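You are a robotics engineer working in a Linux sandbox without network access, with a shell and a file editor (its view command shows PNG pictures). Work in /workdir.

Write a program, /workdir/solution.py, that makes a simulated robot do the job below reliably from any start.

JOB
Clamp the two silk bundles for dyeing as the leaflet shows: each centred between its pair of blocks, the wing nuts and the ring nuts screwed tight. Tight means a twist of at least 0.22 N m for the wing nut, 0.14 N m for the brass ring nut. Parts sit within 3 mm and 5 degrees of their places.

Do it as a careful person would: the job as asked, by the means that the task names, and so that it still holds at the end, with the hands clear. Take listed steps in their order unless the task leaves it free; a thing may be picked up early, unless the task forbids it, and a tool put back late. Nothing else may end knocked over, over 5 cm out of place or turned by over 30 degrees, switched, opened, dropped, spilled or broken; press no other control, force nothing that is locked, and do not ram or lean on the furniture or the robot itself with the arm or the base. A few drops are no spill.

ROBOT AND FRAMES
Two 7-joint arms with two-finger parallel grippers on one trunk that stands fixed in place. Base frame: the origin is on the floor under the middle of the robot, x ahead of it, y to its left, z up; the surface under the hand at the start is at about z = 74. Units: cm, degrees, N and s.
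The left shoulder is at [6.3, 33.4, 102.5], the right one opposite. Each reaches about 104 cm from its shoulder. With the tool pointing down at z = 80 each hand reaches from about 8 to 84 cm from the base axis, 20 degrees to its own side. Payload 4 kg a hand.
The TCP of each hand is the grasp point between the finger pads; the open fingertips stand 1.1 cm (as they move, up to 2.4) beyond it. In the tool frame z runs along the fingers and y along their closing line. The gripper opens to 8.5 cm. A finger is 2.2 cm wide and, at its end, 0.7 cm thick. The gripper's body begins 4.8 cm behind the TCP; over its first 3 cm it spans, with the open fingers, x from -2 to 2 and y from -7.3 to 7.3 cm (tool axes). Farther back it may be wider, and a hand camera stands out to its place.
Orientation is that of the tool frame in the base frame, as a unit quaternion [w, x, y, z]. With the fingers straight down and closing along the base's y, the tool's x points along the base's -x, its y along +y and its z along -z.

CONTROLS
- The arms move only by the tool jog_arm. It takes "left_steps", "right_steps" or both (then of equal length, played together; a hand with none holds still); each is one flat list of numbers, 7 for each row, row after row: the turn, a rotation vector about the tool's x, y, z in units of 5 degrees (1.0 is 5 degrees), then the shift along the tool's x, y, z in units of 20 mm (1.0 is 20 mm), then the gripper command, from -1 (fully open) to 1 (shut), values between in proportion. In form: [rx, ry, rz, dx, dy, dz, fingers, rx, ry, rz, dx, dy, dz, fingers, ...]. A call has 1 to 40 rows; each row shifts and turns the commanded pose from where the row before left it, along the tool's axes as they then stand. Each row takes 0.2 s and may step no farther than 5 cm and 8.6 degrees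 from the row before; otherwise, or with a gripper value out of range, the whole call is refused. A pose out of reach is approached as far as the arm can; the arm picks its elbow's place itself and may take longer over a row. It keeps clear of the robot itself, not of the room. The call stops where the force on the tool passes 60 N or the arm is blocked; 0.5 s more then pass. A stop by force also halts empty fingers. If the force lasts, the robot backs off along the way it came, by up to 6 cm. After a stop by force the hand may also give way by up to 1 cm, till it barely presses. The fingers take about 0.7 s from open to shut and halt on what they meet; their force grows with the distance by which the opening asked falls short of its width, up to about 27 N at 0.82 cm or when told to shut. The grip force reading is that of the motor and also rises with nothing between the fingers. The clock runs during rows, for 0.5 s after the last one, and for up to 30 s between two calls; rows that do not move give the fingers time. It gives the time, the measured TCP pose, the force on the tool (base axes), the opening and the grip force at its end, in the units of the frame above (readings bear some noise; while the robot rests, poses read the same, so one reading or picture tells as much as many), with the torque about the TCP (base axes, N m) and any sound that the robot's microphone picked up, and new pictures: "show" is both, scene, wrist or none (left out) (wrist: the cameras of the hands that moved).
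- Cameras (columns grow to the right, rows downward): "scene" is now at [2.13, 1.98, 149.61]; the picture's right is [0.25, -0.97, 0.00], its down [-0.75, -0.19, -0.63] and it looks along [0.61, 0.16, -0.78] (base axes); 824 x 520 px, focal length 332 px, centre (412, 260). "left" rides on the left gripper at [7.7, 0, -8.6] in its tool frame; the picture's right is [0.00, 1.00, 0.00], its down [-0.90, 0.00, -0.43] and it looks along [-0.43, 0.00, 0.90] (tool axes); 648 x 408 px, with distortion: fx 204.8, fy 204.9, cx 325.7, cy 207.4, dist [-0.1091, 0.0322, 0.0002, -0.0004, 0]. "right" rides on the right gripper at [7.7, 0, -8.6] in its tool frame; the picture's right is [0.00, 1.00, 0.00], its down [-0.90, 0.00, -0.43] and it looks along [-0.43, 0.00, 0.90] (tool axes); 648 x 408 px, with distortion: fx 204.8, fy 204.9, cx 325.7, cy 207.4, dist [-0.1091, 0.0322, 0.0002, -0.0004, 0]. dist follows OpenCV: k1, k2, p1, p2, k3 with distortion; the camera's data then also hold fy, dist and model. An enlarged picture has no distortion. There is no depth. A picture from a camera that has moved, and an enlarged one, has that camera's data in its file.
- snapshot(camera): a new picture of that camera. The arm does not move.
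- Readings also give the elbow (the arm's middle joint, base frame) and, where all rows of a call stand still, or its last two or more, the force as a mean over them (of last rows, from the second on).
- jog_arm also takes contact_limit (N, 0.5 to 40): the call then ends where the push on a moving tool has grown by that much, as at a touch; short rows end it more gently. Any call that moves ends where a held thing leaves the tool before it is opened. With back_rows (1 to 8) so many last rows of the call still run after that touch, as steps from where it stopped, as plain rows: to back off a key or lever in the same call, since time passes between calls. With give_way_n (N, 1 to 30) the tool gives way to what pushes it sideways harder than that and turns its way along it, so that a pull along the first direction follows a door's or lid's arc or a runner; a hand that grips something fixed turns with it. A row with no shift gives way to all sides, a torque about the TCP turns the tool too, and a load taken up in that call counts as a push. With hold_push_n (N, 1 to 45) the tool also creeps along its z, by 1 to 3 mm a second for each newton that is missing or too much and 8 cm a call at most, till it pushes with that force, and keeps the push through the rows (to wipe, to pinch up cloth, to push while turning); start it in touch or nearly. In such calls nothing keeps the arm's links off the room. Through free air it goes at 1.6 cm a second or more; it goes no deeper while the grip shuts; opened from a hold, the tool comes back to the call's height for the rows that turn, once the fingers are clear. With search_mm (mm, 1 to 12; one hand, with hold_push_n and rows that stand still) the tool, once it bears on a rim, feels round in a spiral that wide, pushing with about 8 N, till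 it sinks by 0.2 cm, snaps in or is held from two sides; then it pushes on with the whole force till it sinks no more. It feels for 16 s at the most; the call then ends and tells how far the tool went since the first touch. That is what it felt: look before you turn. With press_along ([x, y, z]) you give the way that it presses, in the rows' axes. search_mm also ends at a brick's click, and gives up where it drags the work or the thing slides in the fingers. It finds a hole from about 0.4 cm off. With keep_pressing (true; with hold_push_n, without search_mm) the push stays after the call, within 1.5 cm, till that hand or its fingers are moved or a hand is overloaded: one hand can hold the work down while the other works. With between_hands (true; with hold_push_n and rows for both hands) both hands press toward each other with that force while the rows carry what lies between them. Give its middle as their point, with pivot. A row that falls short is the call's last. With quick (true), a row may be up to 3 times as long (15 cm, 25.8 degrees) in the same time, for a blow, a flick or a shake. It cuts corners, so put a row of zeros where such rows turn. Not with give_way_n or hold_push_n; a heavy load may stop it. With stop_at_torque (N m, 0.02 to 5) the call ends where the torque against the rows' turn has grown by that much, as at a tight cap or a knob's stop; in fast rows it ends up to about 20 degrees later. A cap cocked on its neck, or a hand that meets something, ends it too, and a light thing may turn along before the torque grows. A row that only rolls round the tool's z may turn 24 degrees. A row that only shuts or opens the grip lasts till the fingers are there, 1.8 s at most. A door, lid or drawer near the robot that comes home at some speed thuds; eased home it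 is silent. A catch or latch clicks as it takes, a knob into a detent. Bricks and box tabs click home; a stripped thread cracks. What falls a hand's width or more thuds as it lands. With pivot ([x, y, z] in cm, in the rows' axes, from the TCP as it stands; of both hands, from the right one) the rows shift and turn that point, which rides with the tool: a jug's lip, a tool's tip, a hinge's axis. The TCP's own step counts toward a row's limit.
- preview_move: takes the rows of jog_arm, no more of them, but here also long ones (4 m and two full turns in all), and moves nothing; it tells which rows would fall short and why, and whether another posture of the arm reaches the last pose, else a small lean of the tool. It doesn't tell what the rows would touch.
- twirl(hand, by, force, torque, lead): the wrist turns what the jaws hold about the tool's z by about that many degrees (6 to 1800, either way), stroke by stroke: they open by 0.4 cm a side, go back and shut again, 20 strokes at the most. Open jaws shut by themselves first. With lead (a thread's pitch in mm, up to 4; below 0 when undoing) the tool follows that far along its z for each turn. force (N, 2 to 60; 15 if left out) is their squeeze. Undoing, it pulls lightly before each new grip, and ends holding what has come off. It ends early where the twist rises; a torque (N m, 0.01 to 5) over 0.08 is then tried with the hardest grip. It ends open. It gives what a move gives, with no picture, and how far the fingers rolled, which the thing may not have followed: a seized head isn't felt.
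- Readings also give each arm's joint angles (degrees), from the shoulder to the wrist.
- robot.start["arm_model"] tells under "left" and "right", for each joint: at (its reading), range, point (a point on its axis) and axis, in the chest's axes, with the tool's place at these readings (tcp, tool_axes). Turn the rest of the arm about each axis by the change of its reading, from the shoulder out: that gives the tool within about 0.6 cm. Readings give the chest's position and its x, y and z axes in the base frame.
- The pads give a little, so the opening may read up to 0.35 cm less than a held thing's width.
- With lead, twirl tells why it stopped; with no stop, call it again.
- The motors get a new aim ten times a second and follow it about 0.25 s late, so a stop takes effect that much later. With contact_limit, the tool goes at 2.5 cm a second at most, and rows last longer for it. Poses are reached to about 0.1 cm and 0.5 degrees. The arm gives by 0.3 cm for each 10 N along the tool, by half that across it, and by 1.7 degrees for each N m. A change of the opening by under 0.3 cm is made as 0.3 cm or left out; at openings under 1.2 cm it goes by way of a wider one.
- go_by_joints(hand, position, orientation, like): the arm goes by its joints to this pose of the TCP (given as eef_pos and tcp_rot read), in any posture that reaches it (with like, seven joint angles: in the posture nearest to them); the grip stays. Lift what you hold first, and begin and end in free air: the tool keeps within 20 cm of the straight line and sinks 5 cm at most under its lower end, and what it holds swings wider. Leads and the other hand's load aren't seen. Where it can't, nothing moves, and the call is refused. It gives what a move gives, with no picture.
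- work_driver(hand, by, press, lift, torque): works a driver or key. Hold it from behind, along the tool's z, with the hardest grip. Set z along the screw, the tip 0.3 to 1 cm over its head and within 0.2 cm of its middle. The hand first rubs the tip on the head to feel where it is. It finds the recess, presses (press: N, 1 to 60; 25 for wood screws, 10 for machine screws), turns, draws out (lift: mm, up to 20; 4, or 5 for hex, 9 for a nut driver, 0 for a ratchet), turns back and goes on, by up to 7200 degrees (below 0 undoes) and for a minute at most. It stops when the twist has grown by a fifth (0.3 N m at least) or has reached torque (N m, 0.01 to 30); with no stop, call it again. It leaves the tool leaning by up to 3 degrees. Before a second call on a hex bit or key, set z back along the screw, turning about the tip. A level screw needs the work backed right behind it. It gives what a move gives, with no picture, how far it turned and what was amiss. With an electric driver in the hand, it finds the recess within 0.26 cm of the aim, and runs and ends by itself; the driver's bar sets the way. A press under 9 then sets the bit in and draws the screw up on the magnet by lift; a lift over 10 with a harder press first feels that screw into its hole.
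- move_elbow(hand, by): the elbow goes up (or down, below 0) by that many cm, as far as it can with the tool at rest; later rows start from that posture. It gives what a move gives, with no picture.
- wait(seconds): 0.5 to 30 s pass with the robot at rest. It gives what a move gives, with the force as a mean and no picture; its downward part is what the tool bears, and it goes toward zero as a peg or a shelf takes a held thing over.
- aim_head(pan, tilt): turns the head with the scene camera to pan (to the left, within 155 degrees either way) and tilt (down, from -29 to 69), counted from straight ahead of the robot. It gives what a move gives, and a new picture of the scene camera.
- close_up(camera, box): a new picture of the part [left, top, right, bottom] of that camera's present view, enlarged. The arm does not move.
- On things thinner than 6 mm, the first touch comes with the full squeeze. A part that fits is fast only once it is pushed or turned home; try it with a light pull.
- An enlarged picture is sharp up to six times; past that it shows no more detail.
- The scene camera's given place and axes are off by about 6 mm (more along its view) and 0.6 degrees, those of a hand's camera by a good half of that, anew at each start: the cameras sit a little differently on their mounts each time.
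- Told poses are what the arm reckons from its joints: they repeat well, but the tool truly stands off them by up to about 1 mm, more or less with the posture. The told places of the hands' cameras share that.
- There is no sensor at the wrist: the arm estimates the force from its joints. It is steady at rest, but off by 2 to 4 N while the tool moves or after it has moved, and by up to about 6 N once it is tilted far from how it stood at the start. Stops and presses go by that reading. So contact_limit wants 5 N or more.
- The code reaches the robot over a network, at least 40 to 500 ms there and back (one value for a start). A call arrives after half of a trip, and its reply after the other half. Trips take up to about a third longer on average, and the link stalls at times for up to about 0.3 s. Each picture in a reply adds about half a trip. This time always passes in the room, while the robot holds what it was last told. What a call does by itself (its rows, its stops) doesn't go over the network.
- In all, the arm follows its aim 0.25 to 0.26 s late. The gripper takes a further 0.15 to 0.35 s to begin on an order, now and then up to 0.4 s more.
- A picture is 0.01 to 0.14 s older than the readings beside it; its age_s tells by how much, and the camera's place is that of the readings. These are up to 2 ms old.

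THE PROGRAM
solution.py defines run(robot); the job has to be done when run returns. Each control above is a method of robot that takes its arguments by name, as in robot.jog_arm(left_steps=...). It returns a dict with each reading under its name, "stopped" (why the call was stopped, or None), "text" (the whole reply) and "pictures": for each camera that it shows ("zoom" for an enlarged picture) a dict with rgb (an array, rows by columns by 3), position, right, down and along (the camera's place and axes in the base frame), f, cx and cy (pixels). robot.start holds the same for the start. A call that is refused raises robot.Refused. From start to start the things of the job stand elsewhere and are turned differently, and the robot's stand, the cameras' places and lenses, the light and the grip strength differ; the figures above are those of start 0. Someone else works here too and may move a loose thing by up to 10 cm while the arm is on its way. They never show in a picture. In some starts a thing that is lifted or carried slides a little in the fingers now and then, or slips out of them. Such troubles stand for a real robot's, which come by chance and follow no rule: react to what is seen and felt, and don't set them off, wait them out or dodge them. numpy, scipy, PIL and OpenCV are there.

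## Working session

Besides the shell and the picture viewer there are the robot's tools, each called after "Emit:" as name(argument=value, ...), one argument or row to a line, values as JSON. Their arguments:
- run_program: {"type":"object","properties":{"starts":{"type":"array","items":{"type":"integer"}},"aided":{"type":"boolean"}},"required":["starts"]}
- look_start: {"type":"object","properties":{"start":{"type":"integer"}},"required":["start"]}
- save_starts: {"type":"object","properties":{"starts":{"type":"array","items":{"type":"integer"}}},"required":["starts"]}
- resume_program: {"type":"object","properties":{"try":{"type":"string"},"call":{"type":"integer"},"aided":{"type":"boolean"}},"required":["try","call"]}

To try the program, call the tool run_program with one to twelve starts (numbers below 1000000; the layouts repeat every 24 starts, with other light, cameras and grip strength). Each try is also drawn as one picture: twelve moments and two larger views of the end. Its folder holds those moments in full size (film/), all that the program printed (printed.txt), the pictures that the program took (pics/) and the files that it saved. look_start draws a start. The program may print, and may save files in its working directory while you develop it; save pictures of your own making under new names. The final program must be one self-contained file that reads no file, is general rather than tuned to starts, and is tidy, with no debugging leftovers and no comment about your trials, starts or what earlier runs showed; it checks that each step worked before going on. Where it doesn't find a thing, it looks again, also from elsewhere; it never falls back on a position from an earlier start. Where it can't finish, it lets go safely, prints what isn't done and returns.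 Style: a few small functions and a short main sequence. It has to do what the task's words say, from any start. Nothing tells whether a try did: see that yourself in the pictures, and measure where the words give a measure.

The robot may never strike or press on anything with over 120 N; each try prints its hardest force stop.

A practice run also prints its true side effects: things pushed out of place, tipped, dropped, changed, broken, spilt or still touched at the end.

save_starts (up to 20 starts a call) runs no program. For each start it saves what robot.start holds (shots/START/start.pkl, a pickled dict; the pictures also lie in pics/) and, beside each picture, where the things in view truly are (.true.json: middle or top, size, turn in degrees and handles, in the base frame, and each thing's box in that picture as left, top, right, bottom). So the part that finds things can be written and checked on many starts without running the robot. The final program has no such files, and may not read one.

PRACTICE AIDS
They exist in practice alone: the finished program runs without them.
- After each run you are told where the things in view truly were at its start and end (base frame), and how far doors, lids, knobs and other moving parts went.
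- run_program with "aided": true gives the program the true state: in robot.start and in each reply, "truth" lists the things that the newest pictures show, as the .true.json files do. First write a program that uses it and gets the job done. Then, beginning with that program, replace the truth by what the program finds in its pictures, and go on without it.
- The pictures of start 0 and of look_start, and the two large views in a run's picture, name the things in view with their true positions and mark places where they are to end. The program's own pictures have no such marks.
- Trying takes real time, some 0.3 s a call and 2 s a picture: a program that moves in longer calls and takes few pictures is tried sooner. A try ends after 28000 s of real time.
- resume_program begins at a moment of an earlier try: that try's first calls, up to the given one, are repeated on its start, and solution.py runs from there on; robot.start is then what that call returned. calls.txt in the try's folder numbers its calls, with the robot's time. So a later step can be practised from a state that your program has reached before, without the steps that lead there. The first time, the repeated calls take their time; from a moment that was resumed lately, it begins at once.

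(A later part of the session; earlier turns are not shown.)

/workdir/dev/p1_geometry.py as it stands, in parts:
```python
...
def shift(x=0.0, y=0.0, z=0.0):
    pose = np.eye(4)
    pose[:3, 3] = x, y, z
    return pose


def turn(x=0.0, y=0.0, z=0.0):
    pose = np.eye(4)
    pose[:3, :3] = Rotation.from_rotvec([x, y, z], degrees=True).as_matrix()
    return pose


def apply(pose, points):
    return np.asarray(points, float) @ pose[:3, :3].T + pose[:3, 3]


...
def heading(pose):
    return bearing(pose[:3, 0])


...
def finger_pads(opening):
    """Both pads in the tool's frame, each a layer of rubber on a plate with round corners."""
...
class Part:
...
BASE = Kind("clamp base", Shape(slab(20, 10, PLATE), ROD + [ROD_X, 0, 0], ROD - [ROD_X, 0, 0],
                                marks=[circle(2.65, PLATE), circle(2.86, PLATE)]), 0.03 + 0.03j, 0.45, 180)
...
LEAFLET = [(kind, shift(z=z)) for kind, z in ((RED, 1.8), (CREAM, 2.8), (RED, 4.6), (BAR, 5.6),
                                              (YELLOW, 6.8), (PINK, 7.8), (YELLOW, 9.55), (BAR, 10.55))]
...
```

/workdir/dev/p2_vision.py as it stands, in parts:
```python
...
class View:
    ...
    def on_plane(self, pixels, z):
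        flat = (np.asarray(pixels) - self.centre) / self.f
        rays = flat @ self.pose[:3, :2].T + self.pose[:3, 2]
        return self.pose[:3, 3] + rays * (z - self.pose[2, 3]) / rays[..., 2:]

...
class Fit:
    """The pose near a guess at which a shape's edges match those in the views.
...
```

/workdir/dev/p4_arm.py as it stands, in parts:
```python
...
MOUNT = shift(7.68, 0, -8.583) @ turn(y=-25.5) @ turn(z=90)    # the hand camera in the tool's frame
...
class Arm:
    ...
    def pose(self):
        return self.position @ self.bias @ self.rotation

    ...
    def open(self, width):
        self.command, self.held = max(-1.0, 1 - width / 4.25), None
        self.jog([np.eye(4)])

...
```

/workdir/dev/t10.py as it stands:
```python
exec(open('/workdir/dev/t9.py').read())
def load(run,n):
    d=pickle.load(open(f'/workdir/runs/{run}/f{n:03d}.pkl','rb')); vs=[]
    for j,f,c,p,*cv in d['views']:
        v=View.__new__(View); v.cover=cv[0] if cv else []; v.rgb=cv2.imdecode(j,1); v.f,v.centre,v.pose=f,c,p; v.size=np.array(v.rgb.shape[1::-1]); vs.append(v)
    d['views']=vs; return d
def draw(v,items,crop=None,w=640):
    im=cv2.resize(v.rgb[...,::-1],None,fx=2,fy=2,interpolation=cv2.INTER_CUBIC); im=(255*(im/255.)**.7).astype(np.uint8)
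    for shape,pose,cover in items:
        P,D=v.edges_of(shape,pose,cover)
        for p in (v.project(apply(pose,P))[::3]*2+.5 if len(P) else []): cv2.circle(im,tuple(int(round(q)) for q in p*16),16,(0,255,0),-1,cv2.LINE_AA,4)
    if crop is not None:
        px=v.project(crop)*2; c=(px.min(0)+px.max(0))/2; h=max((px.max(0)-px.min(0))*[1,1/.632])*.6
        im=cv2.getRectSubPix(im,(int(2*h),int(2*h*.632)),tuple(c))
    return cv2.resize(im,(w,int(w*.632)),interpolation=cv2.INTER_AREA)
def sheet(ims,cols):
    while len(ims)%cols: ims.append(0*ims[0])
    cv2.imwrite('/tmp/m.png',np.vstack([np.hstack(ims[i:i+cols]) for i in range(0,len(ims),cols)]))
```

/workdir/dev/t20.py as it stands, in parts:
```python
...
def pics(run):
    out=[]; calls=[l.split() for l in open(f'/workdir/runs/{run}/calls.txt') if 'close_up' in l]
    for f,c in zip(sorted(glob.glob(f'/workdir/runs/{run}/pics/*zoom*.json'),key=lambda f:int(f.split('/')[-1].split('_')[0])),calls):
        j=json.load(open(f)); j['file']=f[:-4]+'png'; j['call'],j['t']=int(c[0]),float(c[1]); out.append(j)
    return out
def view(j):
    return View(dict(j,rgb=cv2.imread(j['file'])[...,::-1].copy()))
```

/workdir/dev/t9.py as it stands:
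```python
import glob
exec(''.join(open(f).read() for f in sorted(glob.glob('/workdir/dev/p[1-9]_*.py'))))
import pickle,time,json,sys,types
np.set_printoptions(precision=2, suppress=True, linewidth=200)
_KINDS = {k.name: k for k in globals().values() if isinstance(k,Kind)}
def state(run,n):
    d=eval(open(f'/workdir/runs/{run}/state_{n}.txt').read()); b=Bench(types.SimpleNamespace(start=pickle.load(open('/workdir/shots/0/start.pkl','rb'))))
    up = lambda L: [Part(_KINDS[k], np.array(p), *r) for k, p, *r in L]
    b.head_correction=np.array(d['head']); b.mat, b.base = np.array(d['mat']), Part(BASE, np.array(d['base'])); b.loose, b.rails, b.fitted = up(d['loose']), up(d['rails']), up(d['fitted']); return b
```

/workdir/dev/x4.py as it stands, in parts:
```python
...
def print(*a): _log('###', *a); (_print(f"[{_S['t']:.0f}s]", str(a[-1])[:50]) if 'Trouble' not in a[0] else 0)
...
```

```bash
cd /workdir; cat dev/p4*.py dev/p5*.py; cat dev/t20.py
```

```text
# ---------------------------------------------------------------- the arms

MOUNT = shift(7.68, 0, -8.583) @ turn(y=-25.5) @ turn(z=90)    # the hand camera in the tool's frame
REACH, WRIST = 72.8, 31.0                                      # shoulder to wrist at most; wrist to TCP
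ELBOW_UP = [0, 15, 0, 100, 0, 65, 0]
PLAY = 1.4                                                     # extra opening round a part
HOUSING = np.array([((low, -side, -far), (high, side, -near)) for low, high, side, near, far in (
    (-2, 2, 4.4, 4.8, 7.8), (-1.4, 1.4, 6.8, 5.2, 9.3), (-3, 3, 3.6, 7.8, 14),    # palm, links, body
    (-3.8, 3.8, 2.2, 10.3, 14), (-5.4, -3, 2.4, 8.5, 12.2),                       # body and plug
    (3.8, 6.4, 1.3, 10.7, 14), (6.4, 9.8, 1.3, 8.4, 11.6),                        # stalk and camera
    (-4.5, 8, 4.5, 14, 17), (-4.5, 4.5, 4.5, 17, 33))])                           # wrist


class Trouble(Exception):
    """A step has not worked out as planned."""


def finger_boxes(inner, outer):
    """Boxes round both fingers, in the tool's frame, as they move between two openings."""
    tip = fingertip(inner)
    one = np.array([((-x, inner / 2, back), (x, outer / 2 + y, front)) for x, y, back, front in
                    ((1.1, 0.7, tip - 1, tip), (1.1, 1.4, tip - 4, tip - 1),
                     (1.9, 1.4, -5.2, tip - 4), (1.4, 3.2, -5.2, tip - 4.2))])
    return np.concatenate([one, np.sort(one * [1, -1, 1], axis=1)])


@lru_cache(maxsize=None)
def gripper_skin(inner, outer, margin):
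    """Points all over the gripper, grown by a margin everywhere but beyond the fingertips."""
    grow = np.array([[-1], [1]])
    fingers = np.minimum(finger_boxes(inner, outer) + grow * [margin - 0.1, margin, margin],
                         [np.inf, np.inf, fingertip(inner)])
    skin = []
    for low, high in np.concatenate([fingers, HOUSING + grow * (margin + 0.2)]):
        axes = [np.linspace(a, b, int((b - a) / 0.65) + 2) for a, b in zip(low, high)]
        points = np.stack(np.meshgrid(*axes), -1).reshape(-1, 3)
        skin.append(points[(points == high).any(1) | (points == low)[:, :2].any(1)])
    return np.concatenate(skin)


def close_up(robot, camera, whole, points, margin):
    """An enlarged picture of some points and a margin round them; whole is the camera's full view."""
    pixels, border = whole.project(points), margin * whole.f / norm(points - whole.pose[:3, 3], axis=1).mean()
    low, high = np.clip([pixels.min(0) - border, pixels.max(0) + border], 0, whole.size)
    half = whole.size / 2 * np.clip(((high - low) / whole.size).max(), 0.22, 1)
    middle = np.clip((low + high) / 2, half, whole.size - half)
    box = [int(edge) for edge in np.r_[middle - half, middle + half]]
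    return robot.close_up(camera=camera, box=box)["pictures"]["zoom"]


class Arm:
    """One arm with its gripper and camera. Poses are in the frame in which its pictures are given."""

    def __init__(self, robot, side):
        self.robot, self.side, sign = robot, side, 1 if side == "left" else -1
        self.shoulder = np.array([6.3, 33.4 * sign, 102.5])
        self.rest = pointing_down((40, 5 + 41 * sign, 100), 0, 15)
        self.rolls = np.array([-120, 120]) - 15 * sign
        self.bias, self.correction = np.eye(4), np.eye(4)
        self.command, self.parked = -1.0, False
        self.held = None    # a Part, posed in the tool's frame
        self.note(robot.start)

    def note(self, reply):
        w, x, y, z = reply[self.side + "_tcp_rot"]
        self.position = shift(*reply[self.side + "_eef_pos"])
        self.rotation = turn(*Rotation.from_quat([x, y, z, w]).as_rotvec(degrees=True))
        self.width, self.twist = reply[self.side + "_gripper_width"], reply[self.side + "_moment"][2]
        return reply.get("stopped")

    @property
    def pose(self):
        return self.position @ self.bias @ self.rotation

    def span(self, tool):
        """From the shoulder to the wrist."""
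        return tool[:3, 3] - WRIST * tool[:3, 2] - self.shoulder

    def roll(self, tool):
        """How far the hand is turned about the upright from the middle of its range."""
        return wrap(bearing([tool[0, 0] - tool[1, 1], tool[1, 0] + tool[0, 1]]) - bearing(self.span(tool)))

    def within_reach(self, tool):
        span = self.span(tool)
        excess = max(0.0, norm(span[:2]) - np.sqrt(REACH ** 2 - span[2] ** 2))
        return shift(*-excess * unit(span[:2])) @ tool

    def line(self, start, goal, step):
        """Poses from start to goal, one per row, that keep the wrist within its range."""
        ends = []
        for tool in start, goal:
            yaw = bearing(self.span(tool)) + self.roll(tool)
            ends.append(np.r_[tool[:3, 3], rotation_of(tool @ turn(x=180) @ turn(z=-yaw)), yaw])
        change = ends[1] - ends[0]
        count = int(max(norm(change[:3]) / step, (norm(change[3:6]) + abs(change[6])) / 8.3)) + 1
        return [shift(*at[:3]) @ turn(*at[3:6]) @ turn(z=at[6]) @ turn(x=180)
                for at in np.linspace(*ends, count + 1)[1:]]

    def jog(self, steps, **options):
        """Makes steps, each in the tool's frame; tells why it stopped early, if it did."""
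        for first in range(0, len(steps), 40):
            rows = [[*rotation_of(step) / 5, *step[:3, 3] / 2, self.command] for step in steps[first:first + 40]]
            stopped = self.note(self.robot.jog_arm(**{self.side + "_steps": np.ravel(rows).tolist()}, **options))
            if self.held and self.width < 0.25:
                name, self.held = self.held.kind.name, None
                raise Trouble(f"the {name} has slipped out of the fingers")
            if stopped:
                return stopped

    def follow(self, poses, **options):
        self.parked = False
        return self.jog([inv(before) @ after for before, after in zip([self.pose] + poses, poses)], **options)

    def move(self, *goals, step=3.0):
        legs = zip((self.pose,) + goals, goals)
        stopped = self.follow([pose for start, goal in legs for pose in self.line(start, goal, step)])
        if stopped:
            self.jog([np.eye(4)] * 5)
            raise Trouble(f"the {self.side} arm was stopped: {stopped}")

    def settle(self, goal):
        """Moves to a pose as closely as the joints allow."""
        for gain in 1.0, 0.8, 0.7, 0.7, 0.5:
            self.move(shift(*(1 - gain) * (self.pose - goal)[:3, 3]) @ goal, step=1.5)
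            if norm((self.pose - goal)[:3, 3] * [1, 1, 0.5]) < 0.045:
                return
        if gap(self.pose, goal) > 0.25:
            raise Trouble(f"the {self.side} hand does not get to its place")

    def feel_to(self, goal, step):
        """Moves gently to a pose; False if something is in the way."""
        for _ in range(3):
            before = self.pose
            if not self.follow(self.line(before, goal, step), contact_limit=12) or gap(self.pose, goal) < 0.3:
                return True
            if gap(self.pose, before) < 0.3:
                break
        return False

    def open(self, width):
        self.command, self.held = max(-1.0, 1 - width / 4.25), None
        self.jog([np.eye(4)])

    def shut(self):
        self.command = 1.0
        self.jog([np.eye(4)])

    def go_by_joints(self, tool):
        x, y, z, w = Rotation.from_matrix(tool[:3, :3]).as_quat().tolist()
        self.note(self.robot.go_by_joints(hand=self.side, position=tool[:3, 3].tolist(),
                                          orientation=[w, x, y, z], like=ELBOW_UP))

    def look(self, points, margin):
        """A close view of some points; it also aligns the arm's readings with its pictures."""
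        whole = View(self.robot.start["pictures"][self.side])
        whole.pose = self.pose @ MOUNT @ self.correction
        picture = close_up(self.robot, self.side, whole, points, margin)
        self.bias = inv(self.position) @ camera_pose(picture) @ inv(MOUNT) @ inv(self.rotation)
        view = View(picture, self.correction)
        view.cover = [self.cover()]
        return view

    def calibrate(self):
        """Finds how the camera truly sits from where it sees the finger pads; tells whether it saw them."""
        self.open(6.0)
        pads = finger_pads(self.width)
        view = self.look(apply(self.pose, pads.corners), 1.3)
        view.cover = []
        fit = Fit([view], pads, self.pose, [0.9, 0.9, 1.2, 0.5, 0.5, 0.6], view.pose)
        if fit.support > 0.4:
            self.correction = self.correction @ inv(view.pose) @ self.pose @ inv(fit.pose) @ view.pose
        return fit.support > 0.4

    def cover(self):
        """Triangles of the fingers and the palm, which hide things from the hand's camera."""
        boxes = np.concatenate([finger_boxes(self.width, self.width), HOUSING[:2]])
        lofts = [slab(*(high - low)) + [*(low + high)[:2] / 2, low[2]] for low, high in boxes]
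        return apply(self.pose, Shape(*lofts).triangles)


# ---------------------------------------------------------------- what is where on the bench

ON_MAT = (0, 19, 0), (0, -19, 0)
BESIDE_MAT = [(-8, y, -MAT_THICKNESS) for y in (-30, 0, 30)]


class Relief:
    """A height map of the bench, for testing whether something stays clear of all that stands on it."""
    CELL, HALF = 0.15, 400

    def __init__(self, mat, parts):
        self.origin = inv(mat)
        y, x = (np.mgrid[-self.HALF:self.HALF, -self.HALF:self.HALF] * self.CELL)
        self.heights = np.where((np.abs(x) < MAT[0]) & (np.abs(y) < MAT[1]), 0, -MAT_THICKNESS)
        leaflet = np.where(np.abs(y) < 21, np.minimum(4 * (x - MAT[0] - 2.5), 30), -MAT_THICKNESS)
        triangles = apply(self.origin, np.concatenate([part.triangles for part in parts]))
        for triangle in triangles[np.argsort(triangles[..., 2].max(1))]:
            cv2.fillConvexPoly(self.heights, self.cells(triangle), triangle[:, 2].max())
        self.heights = np.maximum(self.heights, leaflet)

    def cells(self, points):
        return np.clip(points[:, :2] / self.CELL + self.HALF + 0.5, 0, 2 * self.HALF - 1).astype(np.int32)

    def clears(self, pose, points):
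        points = apply(self.origin @ pose, points)
        columns, rows = self.cells(points).T
        return (points[:, 2] > self.heights[rows, columns] - 0.15).all()


class Bench:
    """Both arms, and the mat, the base and the parts as they were last seen."""

    def __init__(self, robot):
        self.robot, self.arms = robot, [Arm(robot, "left"), Arm(robot, "right")]
        self.head_correction = np.eye(4)
        self.mat = self.base = None
        self.loose, self.rails = [], []
        self.finds = []     # where searches have ended
        self.fitted = []    # Parts posed in the base's frame, in the leaflet's order

    @property
    def stack(self):
        return [Part(part.kind, self.base.pose @ part.pose) for part in self.fitted]

    @property
    def things(self):
        return [self.base, *self.stack, *self.rails, *self.loose]

    def relief(self, without=None, extra=()):
        return Relief(self.mat, [part for part in [*self.things, *extra] if part is not without])

    def missing(self):
        """The kinds of the parts that are still needed and whose whereabouts are not known."""
        needed = Counter(kind for kind, _ in LEAFLET[len(self.fitted):])
        return list((needed - Counter(part.kind for part in self.loose)).elements())

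    def astray(self, part):
        """Whether a loose part has fallen over, or lies on the base or on another part."""
        return tilt(part.pose) > 8 or (part.pose - self.mat)[2, 3] > 0.6 + RAIL * (part.kind is WASHER)

    def over_rods(self, arm, tool, clearance):
        """The tool pose raised till the hand and what it holds are this far over the rods."""
        points = [gripper_skin(1.0, 8.5, 0.0)] + ([arm.held.corners] if arm.held else [])
        rise = self.mat[2, 3] + ROD_TOP + clearance - apply(tool, np.concatenate(points))[:, 2].min()
        return arm.within_reach(shift(z=max(rise, 0.0)) @ tool)

    def aloft(self, arm, tool):
        """The tool pose raised so far that the hand can travel over everything on the bench."""
        tallest = max(part.corners[:, 2].max() for part in self.things) - self.base.corners[:, 2].max()
        return self.over_rods(arm, tool, 2.0 + tallest)

    def park(self, arm):
        if not arm.parked:
            arm.move(self.aloft(arm, arm.pose) if self.base else arm.pose, arm.rest)
            arm.go_by_joints(arm.rest)
            arm.parked = True

    def other(self, arm):
        return self.arms[arm is self.arms[0]]

    def travel(self, arm, tool):
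        """Takes one hand up, across and down to a pose, with the other hand out of the way."""
        self.park(self.other(arm))
        arm.move(self.aloft(arm, arm.pose), self.aloft(arm, tool))
        arm.move(tool, step=1.1)

    def measure(self, arm, part, spread, views=(), yaws=(0,)):
        """The part's pose as a hand camera sees it, near the pose it is thought to have; else None.

        spread is as for a Fit, in level axes with x toward the camera's side of the hand; the part
        is tried turned by each of the yaws.
        """
        views = views or [arm.look(part.corners, spread[0] + 0.8)]
        near = [p.triangles for p in [self.base] + self.stack + self.loose if 1e-6 < gap(p.pose, part.pose) < 20]
        spread = np.array(spread) * [1, 1, 1, 1, 1, part.kind.period > 0]
        frame = shift(*part.pose[:3, 3]) @ turn(z=heading(arm.pose))
        fits = [Fit(views, part.kind.shape, part.pose @ turn(z=yaw), spread, frame, near) for yaw in yaws]
        fit = max(fits, key=lambda fit: fit.support)
        return fit.pose if fit.support > 0.55 * part.kind.clarity else None

    def base_view(self, arm, slack):
        view = arm.look(self.base.corners, 1 + slack)
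        view.cover += [apply(arm.pose, arm.held.triangles)] if arm.held else []
        return view

    def measure_base(self, arm, slack, views=()):
        """Brings the base's pose up to date from where the hand is; slack is how far it may be off."""
        pose = self.measure(arm, Part(BASE, levelled(self.base.pose)), [slack, slack, slack / 2, 0.6, 0.6, 4 * slack],
                            [self.base_view(arm, slack), *views])
        if pose is None:
            raise Trouble("the base is not where it was")
        self.base.pose = pose

    def head_view(self, whole, middle, radius):
        corners = middle + radius * np.array([(-1, -1, 0), (1, -1, 0), (1, 1, 0), (-1, 1, 0)])
        return View(close_up(self.robot, "scene", whole, corners, 0), self.head_correction)

    def aim_head(self, pan):
        for arm in self.arms:
            self.park(arm)
        return View(self.robot.aim_head(pan=pan, tilt=50)["pictures"]["scene"], self.head_correction)

    def find_base(self):
        """Finds the mat and the base with the head, measures the base with a hand and aligns the head to it."""
        level = 74 + MAT_THICKNESS if self.mat is None else self.mat[2, 3]
        for pan in 5, 30, -20:
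            whole = self.aim_head(pan)
            mat = find_mat(whole, np.array([60, 0, level]))
            view = mat is not None and self.head_view(whole, mat[:3, 3], 24)
            found = view and sightings(view, BASE, mat[:3, 3], 16)
            if found:
                break
        else:
            raise Trouble("the mat with the base is not in sight")
        seen = max(found, key=lambda sighting: sighting[0])[1].pose
        outward = self.base.pose[:3, 0] if self.fitted else seen[:3, 3] * [0, 1, 0]
        seen = max((seen @ spin for spin in BASE.spins), key=lambda pose: pose[:3, 0] @ outward)
        self.mat, self.base = mat, Part(BASE, seen)
        tool = pointing_down(seen[:3, 3] + [-8, 0, ROD_TOP + 6], 0, 25)
        arm = min(self.arms, key=lambda arm: norm(arm.span(tool)))
        self.travel(arm, tool)
        for slack in 3.5, 0.6:
            self.measure_base(arm, slack)
        fix = self.base.pose @ inv(seen)
        self.head_correction = self.head_correction @ inv(view.pose) @ fix @ view.pose
        whole.pose = fix @ whole.pose
        mat = find_mat(whole, self.base.pose[:3, 3])
        self.mat = self.mat if mat is None else mat

    def head_sightings(self, kinds, spots):
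        """The parts of some kinds that the head sees lying flat round spots in the mat's frame, clearest first."""
        whole, found = self.aim_head(5), []
        for middle in apply(self.mat, spots):
            view = self.head_view(whole, middle, 24).overlooking(self.things, self.mat)
            for kind in dict.fromkeys(kinds):
                found += sightings(view, kind, middle + [0, 0, RAIL * (kind is WASHER)], 23)
        return [part for _, part in sorted(found, key=lambda sighting: -sighting[0])]

    def take_stock(self):
        """Notes the parts as they have been laid out on the mat."""
        self.loose, self.rails = [], []
        for part in self.head_sightings(self.missing(), ON_MAT):
            room = all(gap(p.pose, part.pose) > 0.6 * min(p.kind.shape.radius + part.kind.shape.radius, 6)
                       for p in self.loose)
            if room and part.kind in self.missing():
                self.loose.append(Part(part.kind, part.pose if tilt(part.pose) > 3 else levelled(part.pose)))
        self.rails = [Part(WASHER_RAIL, shift(*(part.pose - self.mat)[:2, 3]) @ self.mat)
                      for part in self.loose if part.kind is WASHER]

    def survey(self, point, margin):
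        """Looks at a point and a margin round it from three sides with the nearer hand; the arm and its views."""
        height = self.mat[2, 3] + ROD_TOP + 7
        tools = [pointing_down([*point[:2] + side, height], 0, 22) for side in ((-3, -8), (-13, 0), (-3, 8))]
        arm, views = min(self.arms, key=lambda arm: abs(norm(arm.span(tools[1])) - 45)), []
        arm.open(8.5)
        for tool in tools:
            self.travel(arm, arm.within_reach(tool))
            views.append(arm.look(point[None], margin))
        return arm, views

    def leads(self, kind, near):
        """Points at which a part lost near a point may be: at its place, round that point, anywhere else."""
        def round_about(point):
            middle = np.r_[point[:2], self.mat[2, 3]]
            return strangers(self.unexplained(self.survey(middle, 18)[1]), kind, middle)

        due, place = LEAFLET[len(self.fitted)]
        on_stack = Part(kind, self.base.pose @ place).centre
        if kind is due and norm((near - on_stack)[:2]) < 12:
            yield on_stack
        yield from round_about(near)
        for spots in ON_MAT, BESIDE_MAT:
            yield from [part.centre for part in self.head_sightings([kind], spots)[:2]]
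        for point in apply(self.mat, [(-3, 0, 0), (-3, -26, 0), (-3, 26, 0), (-14, 20, 0), (-14, -20, 0)]):
            yield from round_about(point)

    def unexplained(self, views):
        return [view.overlooking([Part(BOARD, self.mat), *self.things], self.mat) for view in views]

    def examine(self, kind, lead):
        """The part of this kind that lies at a point and is not known yet; None if there is none."""
        views = self.survey(lead, 1.3 * kind.shape.radius + 3)[1]
        flat = shift(*lead) @ turn(z=heading(self.base.pose)) @ shift(z=-kind.shape.height / 2)
        cover = [p.triangles for p in self.things if gap(p.pose, flat) < 20]
        fit = max((fit_at_rest(views, Part(kind, guess), cover)
                   for guess in (flat, fit_any_way_up(self.unexplained(views), kind, lead))), key=lambda f: f.support)
        part = Part(kind, fit.pose)
        known = any(p.kind is kind and norm(p.centre - part.centre) < 1.5 for p in self.things)
        if not known and max(merit(view, kind, fit, 0.9) for view in views) > 0.65:
            level = part.corners[:, 2].min() - self.mat[2, 3]
            return Part(kind, shift(z=-level * (abs(level) < 0.35)) @ part.pose)

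    def find(self, kind, near):
        """Searches for a missing part and notes how it lies. A place that has twice been in vain comes last."""
        leads = (lead for lead in self.leads(kind, near) if (np.abs(apply(inv(self.mat), lead)[:2]) < MAT + 14).all())
        part = None
        for part in filter(None, (self.examine(kind, lead) for lead in leads)):
            if sum(norm(part.centre - point) < 2.5 for point in self.finds) < 2:
                break
        if part:
            self.loose.append(part)
            self.finds.append(part.centre)
exec(open('/workdir/dev/t10.py').read())
def pics(run):
    out=[]; calls=[l.split() for l in open(f'/workdir/runs/{run}/calls.txt') if 'close_up' in l]
    for f,c in zip(sorted(glob.glob(f'/workdir/runs/{run}/pics/*zoom*.json'),key=lambda f:int(f.split('/')[-1].split('_')[0])),calls):
        j=json.load(open(f)); j['file']=f[:-4]+'png'; j['call'],j['t']=int(c[0]),float(c[1]); out.append(j)
    return out
def view(j):
    return View(dict(j,rgb=cv2.imread(j['file'])[...,::-1].copy()))
```

```bash
cd /workdir; cat dev/t10.py; ls runs/044_start348 runs/044_start348/film; cat runs/044_start348/*.txt | head -50; ls runs/044_start348/pics | wc -l
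```

```text
exec(open('/workdir/dev/t9.py').read())
def load(run,n):
    d=pickle.load(open(f'/workdir/runs/{run}/f{n:03d}.pkl','rb')); vs=[]
    for j,f,c,p,*cv in d['views']:
        v=View.__new__(View); v.cover=cv[0] if cv else []; v.rgb=cv2.imdecode(j,1); v.f,v.centre,v.pose=f,c,p; v.size=np.array(v.rgb.shape[1::-1]); vs.append(v)
    d['views']=vs; return d
def draw(v,items,crop=None,w=640):
    im=cv2.resize(v.rgb[...,::-1],None,fx=2,fy=2,interpolation=cv2.INTER_CUBIC); im=(255*(im/255.)**.7).astype(np.uint8)
    for shape,pose,cover in items:
        P,D=v.edges_of(shape,pose,cover)
        for p in (v.project(apply(pose,P))[::3]*2+.5 if len(P) else []): cv2.circle(im,tuple(int(round(q)) for q in p*16),16,(0,255,0),-1,cv2.LINE_AA,4)
    if crop is not None:
        px=v.project(crop)*2; c=(px.min(0)+px.max(0))/2; h=max((px.max(0)-px.min(0))*[1,1/.632])*.6
        im=cv2.getRectSubPix(im,(int(2*h),int(2*h*.632)),tuple(c))
    return cv2.resize(im,(w,int(w*.632)),interpolation=cv2.INTER_AREA)
def sheet(ims,cols):
    while len(ims)%cols: ims.append(0*ims[0])
    cv2.imwrite('/tmp/m.png',np.vstack([np.hstack(ims[i:i+cols]) for i in range(0,len(ims),cols)]))
runs/044_start348:
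calls.txt
film
film.png
pics
printed.txt
solution.py

runs/044_start348/film:
00_0s.png
01_68s.png
02_131s.png
03_208s.png
04_322s.png
05_500s.png
06_768s.png
07_949s.png
08_1177s.png
09_1452s.png
10_1889s.png
11_2273s.png
1 6.5 s go_by_joints
2 14.1 s go_by_joints
3 15.5 s jog_arm
4 15.8 s close_up
5 17.9 s jog_arm
6 18.2 s close_up
7 20.1 s aim_head
8 20.6 s close_up
9 28.1 s jog_arm
10 29.3 s jog_arm
11 29.5 s close_up
12 30.4 s close_up
13 35.9 s jog_arm
14 37.0 s go_by_joints
15 38.4 s aim_head
16 38.9 s close_up
17 50.4 s close_up
18 67.6 s jog_arm
19 71.5 s jog_arm
20 75.7 s jog_arm
21 75.9 s close_up
22 78.3 s jog_arm
23 79.3 s jog_arm
24 80.3 s jog_arm
25 82.0 s jog_arm
26 83.1 s jog_arm
27 84.1 s jog_arm
28 85.0 s jog_arm
29 86.0 s jog_arm
30 88.3 s jog_arm
31 90.1 s jog_arm
32 93.9 s jog_arm
33 94.9 s jog_arm
34 95.2 s close_up
35 97.0 s close_up
36 99.1 s jog_arm
37 105.3 s jog_arm
38 105.5 s close_up
39 107.4 s close_up
40 109.4 s jog_arm
41 110.4 s jog_arm
42 111.4 s jog_arm
43 112.5 s jog_arm
44 113.5 s jog_arm
45 115.4 s jog_arm
46 116.4 s jog_arm
47 117.3 s jog_arm
48 118.5 s jog_arm
49 119.5 s jog_arm
50 120.5 s jog_arm
382
```

```bash
cd /workdir; cat > /tmp/a.py <<'E'
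exec(open('/workdir/dev/t20.py').read())
P=pics('044_start348')
for i,j in enumerate(P):
    print(i,j['call'],j['t'],np.round(j['position'],0),np.round(j['along'],2),int(j['f']))
E
python3 /tmp/a.py | head -150
```

```text
0 4 15.8 [ 45.  46. 110.] [-0.18  0.   -0.98] 582
1 6 18.2 [ 45. -36. 110.] [-0.19 -0.   -0.98] 582
2 8 20.6 [  2.   1. 150.] [ 0.64  0.06 -0.76] 1251
3 11 29.5 [ 59.   1. 107.] [-0.01  0.   -1.  ] 481
4 12 30.4 [ 59.   1. 107.] [-0.  0. -1.] 584
5 16 38.9 [  2.   1. 150.] [ 0.64  0.06 -0.76] 1287
6 17 50.4 [  2.   1. 150.] [ 0.64  0.06 -0.76] 1230
7 21 75.9 [ 76. -26.  90.] [-0.43  0.   -0.9 ] 653
8 34 95.2 [ 71.   5. 104.] [-0.38 -0.21 -0.9 ] 644
9 35 97.0 [ 71.   5. 104.] [-0.38 -0.21 -0.9 ] 354
10 38 105.5 [71.  5. 90.] [-0.37 -0.21 -0.9 ] 644
11 39 107.4 [71.  5. 90.] [-0.37 -0.21 -0.9 ] 188
12 55 128.0 [ 65.   2. 103.] [-0.38 -0.2  -0.9 ] 376
13 56 129.0 [ 65.   2. 103.] [-0.38 -0.2  -0.9 ] 846
14 67 147.0 [ 65.   2. 103.] [-0.37 -0.21 -0.91] 377
15 68 147.9 [ 65.   2. 103.] [-0.37 -0.21 -0.91] 846
16 72 157.0 [58. 25. 93.] [ 0.02 -0.12 -0.99] 506
17 85 176.0 [ 65.   9. 106.] [-0.   -0.13 -0.99] 442
18 86 177.6 [ 65.   9. 106.] [-0.   -0.13 -0.99] 319
19 89 186.0 [65.  8. 93.] [-0.   -0.14 -0.99] 444
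20 90 187.5 [65.  8. 93.] [-0.   -0.14 -0.99] 213
21 101 202.2 [ 65.   1. 105.] [-0.   -0.13 -0.99] 275
22 102 203.2 [ 65.   1. 105.] [-0.   -0.13 -0.99] 869
23 106 211.6 [ 82. -12.  92.] [-0.18 -0.19 -0.96] 661
24 120 231.4 [ 69.   6. 105.] [-0.19 -0.19 -0.96] 629
25 121 233.2 [ 69.   6. 105.] [-0.19 -0.19 -0.96] 340
26 124 240.5 [69.  6. 94.] [-0.19 -0.18 -0.96] 629
27 125 242.3 [69.  6. 94.] [-0.19 -0.18 -0.96] 216
28 134 254.6 [ 65.   2. 104.] [-0.19 -0.18 -0.96] 330
29 135 255.6 [ 65.   2. 104.] [-0.19 -0.18 -0.96] 890
30 141 271.6 [68. 17. 90.] [ 0.    0.43 -0.9 ] 275
31 149 285.5 [ 68.  -5. 104.] [-0.    0.43 -0.9 ] 312
32 152 289.5 [ 59.  -6. 104.] [-0.    0.43 -0.9 ] 239
33 153 291.1 [ 59.  -6. 104.] [-0.    0.43 -0.9 ] 318
34 161 308.7 [64. -6. 94.] [-0.    0.43 -0.9 ] 218
35 162 309.8 [64. -6. 94.] [-0.    0.43 -0.9 ] 267
36 168 326.9 [ 75. -16.  91.] [-0.35  0.01 -0.94] 710
37 181 347.0 [ 64.   8. 105.] [ 0.01 -0.34 -0.94] 692
38 182 348.6 [ 64.   8. 105.] [ 0.   -0.34 -0.94] 309
39 185 354.6 [65.  8. 96.] [-0.   -0.34 -0.94] 696
40 186 356.4 [65.  8. 96.] [-0.   -0.34 -0.94] 205
41 200 373.3 [ 65.   2. 103.] [-0.01 -0.35 -0.94] 287
42 201 374.3 [ 65.   2. 103.] [-0.01 -0.35 -0.94] 870
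43 207 388.7 [57. 23. 90.] [ 0.02  0.43 -0.9 ] 532
44 220 407.8 [ 65.  -6. 104.] [-0.    0.43 -0.9 ] 505
45 221 409.1 [ 65.  -6. 104.] [-0.    0.43 -0.9 ] 317
46 224 414.8 [64. -6. 96.] [ 0.    0.43 -0.9 ] 503
47 225 416.1 [64. -6. 96.] [ 0.    0.43 -0.9 ] 220
48 238 432.3 [ 64.   2. 102.] [-0.    0.44 -0.9 ] 307
49 239 433.2 [ 64.   2. 102.] [-0.    0.44 -0.9 ] 531
50 245 447.7 [ 84. -28.  92.] [-0.22  0.15 -0.96] 707
51 258 467.9 [ 64.   7. 105.] [ 0.   -0.26 -0.97] 689
52 259 469.5 [ 64.   7. 105.] [ 0.   -0.26 -0.97] 317
53 262 474.8 [65.  8. 99.] [-0.01 -0.26 -0.97] 688
54 263 476.4 [65.  8. 99.] [-0.01 -0.26 -0.97] 226
55 271 486.8 [ 65.   1. 104.] [ 0.   -0.26 -0.97] 270
56 272 487.9 [ 65.   1. 104.] [ 0.   -0.26 -0.97] 852
57 278 503.8 [78. 16. 90.] [-0.    0.43 -0.9 ] 279
58 288 519.4 [ 68.  -5. 104.] [ 0.    0.43 -0.9 ] 311
59 291 522.9 [ 59.  -6. 104.] [-0.    0.43 -0.9 ] 239
60 292 523.9 [ 59.  -6. 104.] [-0.    0.43 -0.9 ] 318
61 301 538.4 [64. -6. 99.] [ 0.    0.43 -0.9 ] 255
62 302 539.3 [64. -6. 99.] [ 0.    0.43 -0.9 ] 269
63 306 549.2 [83.  6. 93.] [-0.2  -0.   -0.98] 906
64 314 562.0 [ 67.  -9. 106.] [-0.15  0.15 -0.98] 909
65 315 563.4 [ 67.  -9. 106.] [-0.15  0.15 -0.98] 361
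66 326 579.3 [ 68. -10. 102.] [-0.14  0.14 -0.98] 301
67 327 580.1 [ 68. -10. 102.] [-0.14  0.14 -0.98] 904
68 333 596.7 [82. -2. 93.] [-0.12  0.   -0.99] 911
69 347 616.9 [ 65.  12. 106.] [-0.   -0.13 -0.99] 894
70 348 618.1 [ 65.  12. 106.] [-0.   -0.13 -0.99] 317
71 359 634.0 [ 64.  13. 102.] [ 0.   -0.12 -0.99] 336
72 360 634.9 [ 64.  13. 102.] [ 0.   -0.12 -0.99] 902
73 364 643.5 [56. -8. 91.] [-0.01 -0.43 -0.9 ] 740
74 376 660.3 [ 65.  -0. 104.] [ 0.   -0.43 -0.9 ] 632
75 377 661.8 [ 65.  -0. 104.] [ 0.   -0.43 -0.9 ] 341
76 387 684.0 [60.  0. 99.] [ 0.25 -0.36 -0.9 ] 694
77 388 684.4 [60.  1. 99.] [ 0.25 -0.36 -0.9 ] 255
78 394 703.6 [60.  0. 99.] [ 0.24 -0.35 -0.9 ] 713
79 395 704.1 [60.  0. 99.] [ 0.24 -0.35 -0.9 ] 262
80 403 725.5 [60.  0. 99.] [ 0.25 -0.36 -0.9 ] 709
81 404 725.9 [60.  0. 99.] [ 0.25 -0.36 -0.9 ] 261
82 410 743.8 [60.  0. 99.] [ 0.25 -0.35 -0.9 ] 709
83 411 744.2 [60.  0. 99.] [ 0.25 -0.35 -0.9 ] 260
84 417 761.9 [60.  0. 99.] [ 0.25 -0.35 -0.9 ] 709
85 418 762.3 [60.  0. 99.] [ 0.25 -0.35 -0.9 ] 260
86 424 782.2 [60.  0. 99.] [ 0.25 -0.35 -0.9 ] 713
87 425 782.6 [60.  0. 99.] [ 0.25 -0.35 -0.9 ] 258
88 432 802.9 [60.  0. 99.] [ 0.25 -0.35 -0.9 ] 709
89 433 803.3 [60.  0. 99.] [ 0.25 -0.35 -0.9 ] 256
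90 445 830.4 [ 64. -24.  88.] [-0.1   0.68 -0.72] 742
91 460 857.9 [47. -0. 88.] [ 0.49 -0.48 -0.73] 779
92 470 883.0 [ 60. -13.  91.] [-0.3   0.31 -0.9 ] 798
93 478 896.4 [ 65.   3. 104.] [-0.    0.43 -0.9 ] 707
94 479 898.1 [ 65.   3. 104.] [-0.    0.43 -0.9 ] 339
95 489 919.9 [70. 14. 99.] [-0.3  -0.31 -0.9 ] 753
96 490 920.3 [70. 14. 99.] [-0.3  -0.31 -0.9 ] 278
97 499 943.5 [70. 15. 99.] [-0.29 -0.32 -0.9 ] 753
98 500 943.9 [70. 15. 99.] [-0.29 -0.32 -0.9 ] 273
99 506 963.6 [70. 15. 99.] [-0.29 -0.32 -0.9 ] 774
100 507 964.0 [70. 15. 99.] [-0.29 -0.32 -0.9 ] 280
101 514 986.4 [70. 15. 99.] [-0.29 -0.32 -0.9 ] 784
102 515 986.8 [70. 15. 99.] [-0.29 -0.32 -0.9 ] 278
103 525 1012.8 [70. 15. 99.] [-0.29 -0.32 -0.9 ] 779
104 526 1013.3 [70. 15. 99.] [-0.29 -0.32 -0.9 ] 277
105 533 1035.7 [70. 15. 99.] [-0.29 -0.32 -0.9 ] 774
106 534 1036.1 [70. 15. 99.] [-0.29 -0.32 -0.9 ] 279
107 540 1057.4 [70. 15. 99.] [-0.29 -0.32 -0.9 ] 784
108 541 1057.8 [70. 15. 99.] [-0.29 -0.32 -0.9 ] 278
109 547 1077.6 [70. 15. 99.] [-0.3  -0.32 -0.9 ] 784
110 548 1078.0 [70. 15. 99.] [-0.3  -0.32 -0.9 ] 276
111 554 1097.8 [70. 15. 99.] [-0.29 -0.32 -0.9 ] 784
112 555 1098.2 [70. 15. 99.] [-0.29 -0.32 -0.9 ] 275
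113 563 1121.9 [56. -6. 94.] [ 0.37  0.13 -0.92] 249
114 569 1135.0 [70. 15. 99.] [-0.28 -0.32 -0.9 ] 779
115 570 1135.4 [70. 15. 99.] [-0.28 -0.32 -0.9 ] 274
116 603 1196.5 [ 60.   0. 102.] [ 0.25 -0.35 -0.9 ] 291
117 606 1206.9 [56.  9. 93.] [ 0.37 -0.1  -0.93] 270
118 612 1216.3 [60.  0. 99.] [ 0.24 -0.35 -0.9 ] 709
119 613 1216.8 [60.  0. 99.] [ 0.24 -0.35 -0.9 ] 255
120 637 1256.8 [61.  1. 99.] [ 0.18 -0.39 -0.9 ] 709
121 638 1257.2 [61.  1. 98.] [ 0.18 -0.39 -0.9 ] 254
122 663 1299.3 [61.  1. 98.] [ 0.19 -0.39 -0.9 ] 709
123 664 1299.7 [61.  1. 99.] [ 0.19 -0.39 -0.9 ] 253
124 687 1345.5 [ 71.  14. 102.] [-0.34 -0.27 -0.9 ] 324
125 690 1355.4 [57. -6. 94.] [ 0.36  0.12 -0.92] 252
126 696 1364.4 [71. 14. 99.] [-0.34 -0.28 -0.9 ] 779
127 697 1364.8 [71. 14. 99.] [-0.34 -0.28 -0.9 ] 283
128 716 1404.2 [ 63. -20.  92.] [-0.36 -0.24 -0.9 ] 799
129 725 1418.8 [ 65.   0. 106.] [ 0.   -0.43 -0.9 ] 627
130 726 1420.8 [ 65.   0. 106.] [ 0.   -0.43 -0.9 ] 355
131 737 1446.2 [ 60.   0. 103.] [ 0.25 -0.35 -0.9 ] 684
132 738 1446.6 [ 60.   0. 103.] [ 0.25 -0.35 -0.9 ] 307
133 744 1467.2 [ 60.   0. 103.] [ 0.25 -0.36 -0.9 ] 693
134 745 1467.6 [ 60.   0. 103.] [ 0.25 -0.36 -0.9 ] 307
135 752 1489.4 [ 60.   0. 103.] [ 0.25 -0.35 -0.9 ] 724
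136 753 1489.8 [ 60.   0. 103.] [ 0.25 -0.35 -0.9 ] 311
137 763 1514.4 [ 60.   0. 103.] [ 0.25 -0.35 -0.9 ] 715
138 764 1514.8 [ 60.   0. 103.] [ 0.25 -0.35 -0.9 ] 310
139 774 1539.8 [ 60.   0. 103.] [ 0.25 -0.36 -0.9 ] 719
140 775 1540.2 [ 60.   0. 103.] [ 0.25 -0.36 -0.9 ] 310
141 781 1561.1 [ 60.   0. 103.] [ 0.25 -0.35 -0.9 ] 720
142 782 1561.5 [ 60.   0. 103.] [ 0.25 -0.35 -0.9 ] 309
143 792 1588.0 [ 60.   0. 103.] [ 0.25 -0.35 -0.9 ] 715
144 793 1588.4 [ 60.   0. 103.] [ 0.25 -0.35 -0.9 ] 308
145 803 1614.7 [ 61.   0. 103.] [ 0.25 -0.35 -0.9 ] 719
146 804 1615.2 [ 61.   0. 103.] [ 0.25 -0.35 -0.9 ] 307
147 811 1639.0 [ 61.   0. 103.] [ 0.25 -0.35 -0.9 ] 715
148 812 1639.5 [ 61.   0. 103.] [ 0.25 -0.35 -0.9 ] 307
149 819 1664.5 [56.  8. 94.] [ 0.37 -0.1  -0.92] 270Exception ignored on flushing sys.stdout:
BrokenPipeError: [Errno 32] Broken pipe
```

```bash
cd /workdir; cat dev/t9.py; cat dev/p2*.py; cat runs/044_start348/printed.txt
```

```text
import glob
exec(''.join(open(f).read() for f in sorted(glob.glob('/workdir/dev/p[1-9]_*.py'))))
import pickle,time,json,sys,types
np.set_printoptions(precision=2, suppress=True, linewidth=200)
_KINDS = {k.name: k for k in globals().values() if isinstance(k,Kind)}
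def state(run,n):
    d=eval(open(f'/workdir/runs/{run}/state_{n}.txt').read()); b=Bench(types.SimpleNamespace(start=pickle.load(open('/workdir/shots/0/start.pkl','rb'))))
    up = lambda L: [Part(_KINDS[k], np.array(p), *r) for k, p, *r in L]
    b.head_correction=np.array(d['head']); b.mat, b.base = np.array(d['mat']), Part(BASE, np.array(d['base'])); b.loose, b.rails, b.fitted = up(d['loose']), up(d['rails']), up(d['fitted']); return b


# ---------------------------------------------------------------- fitting shapes to pictures

def camera_pose(picture):
    pose = shift(*picture["position"])
    pose[:3, :3] = Rotation.from_matrix(np.c_[picture["right"], picture["down"], picture["along"]]).as_matrix()
    return pose


def gradients(rgb):
    smooth = cv2.GaussianBlur(np.sqrt(rgb.astype(np.float32) + 10) * 22, (0, 0), 1.0)
    return cv2.Sobel(smooth, -1, 1, 0) / 8, cv2.Sobel(smooth, -1, 0, 1) / 8


def edge_directions(gx, gy):
    """Per pixel, the edge normal at twice its angle; its length is near 1 on any clear edge."""
    xx, yy, xy = (gx * gx).mean(2), (gy * gy).mean(2), (gx * gy).mean(2)
    return np.dstack([xx - yy, 2 * xy]) / (cv2.dilate(xx + yy, np.ones((5, 5))) + 9)[..., None]


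def doubled(normals):
    return np.stack([normals[:, 0] ** 2 - normals[:, 1] ** 2, 2 * normals[:, 0] * normals[:, 1]], 1)


def lookup(image, pixels):
    return cv2.remap(image, pixels.astype(np.float32), None, cv2.INTER_LINEAR)


class View:
    """A picture without distortion and the pose of its camera."""

    def __init__(self, picture, correction=np.eye(4)):
        self.rgb, self.f, self.centre = picture["rgb"], picture["f"], np.array([picture["cx"], picture["cy"]]) - 0.5
        self.size = np.array(self.rgb.shape[1::-1])
        self.pose = camera_pose(picture) @ correction
        self.cover = []    # triangles of what rides with the camera and blocks its sight

    @cached_property
    def gradients(self):
        return gradients(self.rgb)

    @cached_property
    def directions(self):
        return edge_directions(*self.gradients)

    def project(self, points):
        local = apply(inv(self.pose), points)
        return self.f * local[..., :2] / np.maximum(local[..., 2:], 0.1) + self.centre

    def on_plane(self, pixels, z):
        flat = (np.asarray(pixels) - self.centre) / self.f
        rays = flat @ self.pose[:3, :2].T + self.pose[:3, 2]
        return self.pose[:3, 3] + rays * (z - self.pose[2, 3]) / rays[..., 2:]

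    def shows(self, points):
        pixels = self.project(points)
        return ((pixels > 4) & (pixels < self.size - 5)).all(-1)

    def normals(self, pose, points, directions):
        along = unit(self.project(apply(pose, points + 0.01 * directions)) - self.project(apply(pose, points)))
        return along[:, ::-1] * [1, -1]

    def edges_of(self, shape, pose, cover=()):
        """The shape's edge points in plain sight, in its own frame; cover lists triangles in front of it."""
        eye = apply(inv(pose), self.pose[:3, 3])
        points, directions = shape.outline(eye, 0.02)
        pixels = self.project(apply(pose, points))
        lengths = norm(self.project(apply(pose, points + 0.02 * directions)) - pixels, axis=1)
        lengths = np.cumsum(lengths * self.shows(apply(pose, points)))
        chosen = np.flatnonzero(np.diff(lengths // max(2.0, lengths.max(initial=0) / 400)))
        triangles = np.concatenate([shape.triangles] + [apply(inv(pose), t) for t in (*self.cover, *cover)])
        chosen = chosen[~hidden(eye, points[chosen], triangles)]
        return points[chosen], directions[chosen]

    def overlooking(self, parts, mat):
        """A copy without the edges of these parts, of the fingers and of the leaflet behind the mat."""
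        mask = np.ones((*self.rgb.shape[:2], 1), np.float32)
        for point in np.concatenate([apply(p.pose, self.edges_of(p.kind.shape, p.pose)[0]) for p in parts]):
            reach = int(0.35 * self.f / norm(point - self.pose[:3, 3]) + 0.8)
            cv2.circle(mask, np.round(self.project(point)).astype(int).tolist(), reach, 0, -1)
        for polygon in itertools.chain([apply(mat, CARD)], *self.cover):
            cv2.fillConvexPoly(mask, np.round(self.project(polygon)).astype(np.int32), 0)
        view = copy.copy(self)
        view.gradients, view.directions = [gradient * mask for gradient in self.gradients], self.directions * mask
        return view

    def without_greys(self):
        """A copy in which only changes of colour count as edges."""
        view, rgb = copy.copy(self), self.rgb + np.float32(120)
        view.gradients = gradients(255 * (rgb / rgb.max(2, keepdims=True)) ** 3)
        view.directions = edge_directions(*view.gradients)
        return view

    def edge_offsets(self, pixels, normals, reach):
        """How far along each normal the best edge of that direction lies; NaN where there is none."""
        steps = np.arange(-reach - 1, reach + 1.1, 0.5)
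        gx, gy = (lookup(g, pixels[:, None] + steps[:, None] * normals[:, None]) for g in self.gradients)
        nx, ny = normals.T[:, :, None, None]
        across, along = (np.sqrt((g ** 2).mean(2)) for g in (gx * nx + gy * ny, gx * ny - gy * nx))
        before, here, after = across[:, :-4], across[:, 2:-2], across[:, 4:]
        peaks = (here >= across[:, 1:-3]) & (here >= across[:, 3:-1]) & (here > 1.3) & (here > 2 * along[:, 2:-2])
        merit = peaks * np.sqrt(here) / (1 + (1.5 * steps[2:-2] / reach) ** 2)
        places = steps[2:-2] + np.clip((after - before) / np.maximum(4 * here - 2 * before - 2 * after, 1e-6), -.5, .5)
        return np.where(merit.any(1), places[np.arange(len(pixels)), merit.argmax(1)], np.nan)


class Fit:
    """The pose near a guess at which a shape's edges match those in the views.

    spread tells how far the guess may be off, in three shifts and three turns along the axes of
    frame. support, up to 1, tells how much of the expected edges the views show.
    """

    def __init__(self, views, shape, guess, spread, frame=None, cover=(), tries=3):
        self.views, self.shape, self.cover, self.spread = views, shape, cover, np.array(spread, float)
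        self.frame = shift(*guess[:3, 3]) if frame is None else frame
        self.local = inv(self.frame) @ guess
        self.pose, self.support = guess, 0.0
        if sum(len(points) for _, points, _ in self.edges(np.zeros(6))) >= 25:
            starts = [np.zeros(6)] + [self.search(np.random.default_rng(seed)) for seed in range(tries)]
            self.support, best = max((self.refine(start) for start in starts), key=lambda result: result[0])
            self.pose = self.poses(best)[0]

    def poses(self, moves):
        moves = np.atleast_2d(moves) * self.spread
        poses = np.tile(np.eye(4), (len(moves), 1, 1))
        poses[:, :3, :3], poses[:, :3, 3] = Rotation.from_rotvec(moves[:, 3:], degrees=True).as_matrix(), moves[:, :3]
        return self.frame @ poses @ self.local

    def edges(self, move):
        found = [(view, *view.edges_of(self.shape, self.poses(move)[0], self.cover)) for view in self.views]
        return [entry for entry in found if len(entry[1])]

    def pixels(self, view, points, moves):
        poses = self.poses(moves)
        return view.project(points @ poses[:, :3, :3].transpose(0, 2, 1) + poses[:, None, :3, 3])

    def agreement(self, edges, moves, typical, least_blur):
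        """For each move, how much of the edges the views show; edges of a rare direction count more."""
        total, weight = np.zeros(len(moves)), 1e-9
        for view, points, directions in edges:
            every = np.s_[::len(points) * len(moves) // 60000 + 1]
            pixels = self.pixels(view, points[every], moves)
            blur = np.clip(np.median(norm(pixels.std(0), axis=1)) / 6, least_blur, 10)
            wanted = doubled(view.normals(self.poses(typical)[0], points[every], directions[every]))
            weights = (np.maximum(wanted @ wanted.T, 0) ** 4).sum(1) ** -0.6
            found = lookup(cv2.GaussianBlur(view.directions, (0, 0), blur), pixels)
            total, weight = total + blur / least_blur * (found * wanted).sum(2) @ weights, weight + weights.sum()
        return total / weight

    def search(self, random):
        """Narrows a cloud of trial poses on ever sharper edge maps."""
        moves = random.uniform(-1, 1, (1000, 6)) * (self.spread > 0)
        best = np.zeros(6)
        for stage in range(6):
            if stage % 2 == 0:
                edges = self.edges(best)
            elite = moves[np.argsort(-self.agreement(edges, moves, best, 1))[:25]]
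            best = elite[0]
            a, b, c = elite[random.integers(0, 25, (3, 400))]
            moves = np.r_[elite, np.clip(a + 0.4 * (b - c), -1.2, 1.2)]
        return best

    def refine(self, move):
        """Pulls the edge points onto the nearest edges by robust least squares."""
        for reach in 5, 4, 3, 2, 2:
            if reach in (5, 3):
                edges = self.edges(move)
            if not edges:
                return 0.0, move
            slopes, offsets = [], []
            for view, points, directions in edges:
                normals = view.normals(self.poses(move)[0], points, directions)
                pixels = self.pixels(view, points, move + np.r_[np.zeros((1, 6)), 1e-3 * np.eye(6)])
                slopes.append(((pixels[1:] - pixels[0]) * normals).sum(2).T / 1e-3)
                offsets.append(view.edge_offsets(pixels[0], normals, reach))
            slopes, offsets = np.concatenate(slopes), np.nan_to_num(np.concatenate(offsets), nan=1e6)
            step = np.zeros(6)
            for _ in range(4):
                weights = 1 / (1 + ((offsets - slopes @ step) * 2 / reach) ** 2) ** 2
                step = np.linalg.solve(slopes.T * weights @ slopes + 8 * np.eye(6),
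                                       slopes.T * weights @ offsets - 8 * move)
            move = move + step
        return self.agreement(edges, [move], move, 0.5)[0], move
The clamp is built and tight.
```

```bash
cd /workdir; cat > dev/t21.py <<'E'
exec(open('/workdir/dev/t20.py').read())
def corrections(P):
    out=[]
    for j in P[:2]:
        v=view(j); tool=v.pose@inv(MOUNT)
        fit=max((Fit([v],finger_pads(w),tool,[0.9,0.9,1.2,0.5,0.5,0.6],v.pose) for w in (6.0,)),key=lambda f:f.support)
        out.append(inv(v.pose)@tool@inv(fit.pose)@v.pose)
    return out
def base0(P):
    v=view(P[4]); c=v.on_plane(v.size/2,75+6)
    return max((Fit([v],BASE.shape,shift(c[0],c[1],74.9)@turn(z=90+y),[3,3,1,.6,.6,10]) for y in (-10,0,10)),key=lambda f:f.support).pose
E
cat > /tmp/a.py <<'E'
exec(open('/workdir/dev/t21.py').read())
P=pics('044_start348'); B=base0(P); print(B)
ims=[]
for i in (15,29,32,59,113,117,125,149):
    v=view(P[i]); B=max((Fit([v],BASE.shape,B,[s,s,.5,.6,.6,4*s]) for s in (.5,1.5)),key=lambda f:f.support).pose
    n={15:1,29:3,32:3,59:7}.get(i,8)
    st=[Part(k,B@p) for k,p in LEAFLET[:n]]
    it=[(p.kind.shape,p.pose,[q.triangles for q in st if q is not p]) for p in st[:3]]+[(BASE.shape,B,[q.triangles for q in st])]
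    ims.append(draw(v,it,apply(B,[(-6,-5,0),(6,5,0),(6,-5,8),(-6,5,8)])))
    print(i,B[:3,3],heading(B))
sheet(ims,3)
E
python3 /tmp/a.py
```

```text
[[ 0.   -1.    0.   64.43]
 [ 1.    0.    0.    1.55]
 [-0.    0.    1.   74.59]
 [ 0.    0.    0.    1.  ]]
15 [65.02  1.47 75.57] 89.82133239389782
29 [64.89  0.96 75.64] 89.81318613744392
32 [64.37  1.71 74.79] 89.74995252392365
59 [64.59  1.77 74.65] 88.39144171106166
113 [64.56  2.03 74.88] 90.0133596946315
117 [64.62  1.6  74.62] 90.17214510212068
125 [66.48  2.02 74.93] 91.56282064194485
149 [66.73  1.4  74.77] 89.52664888439763
```

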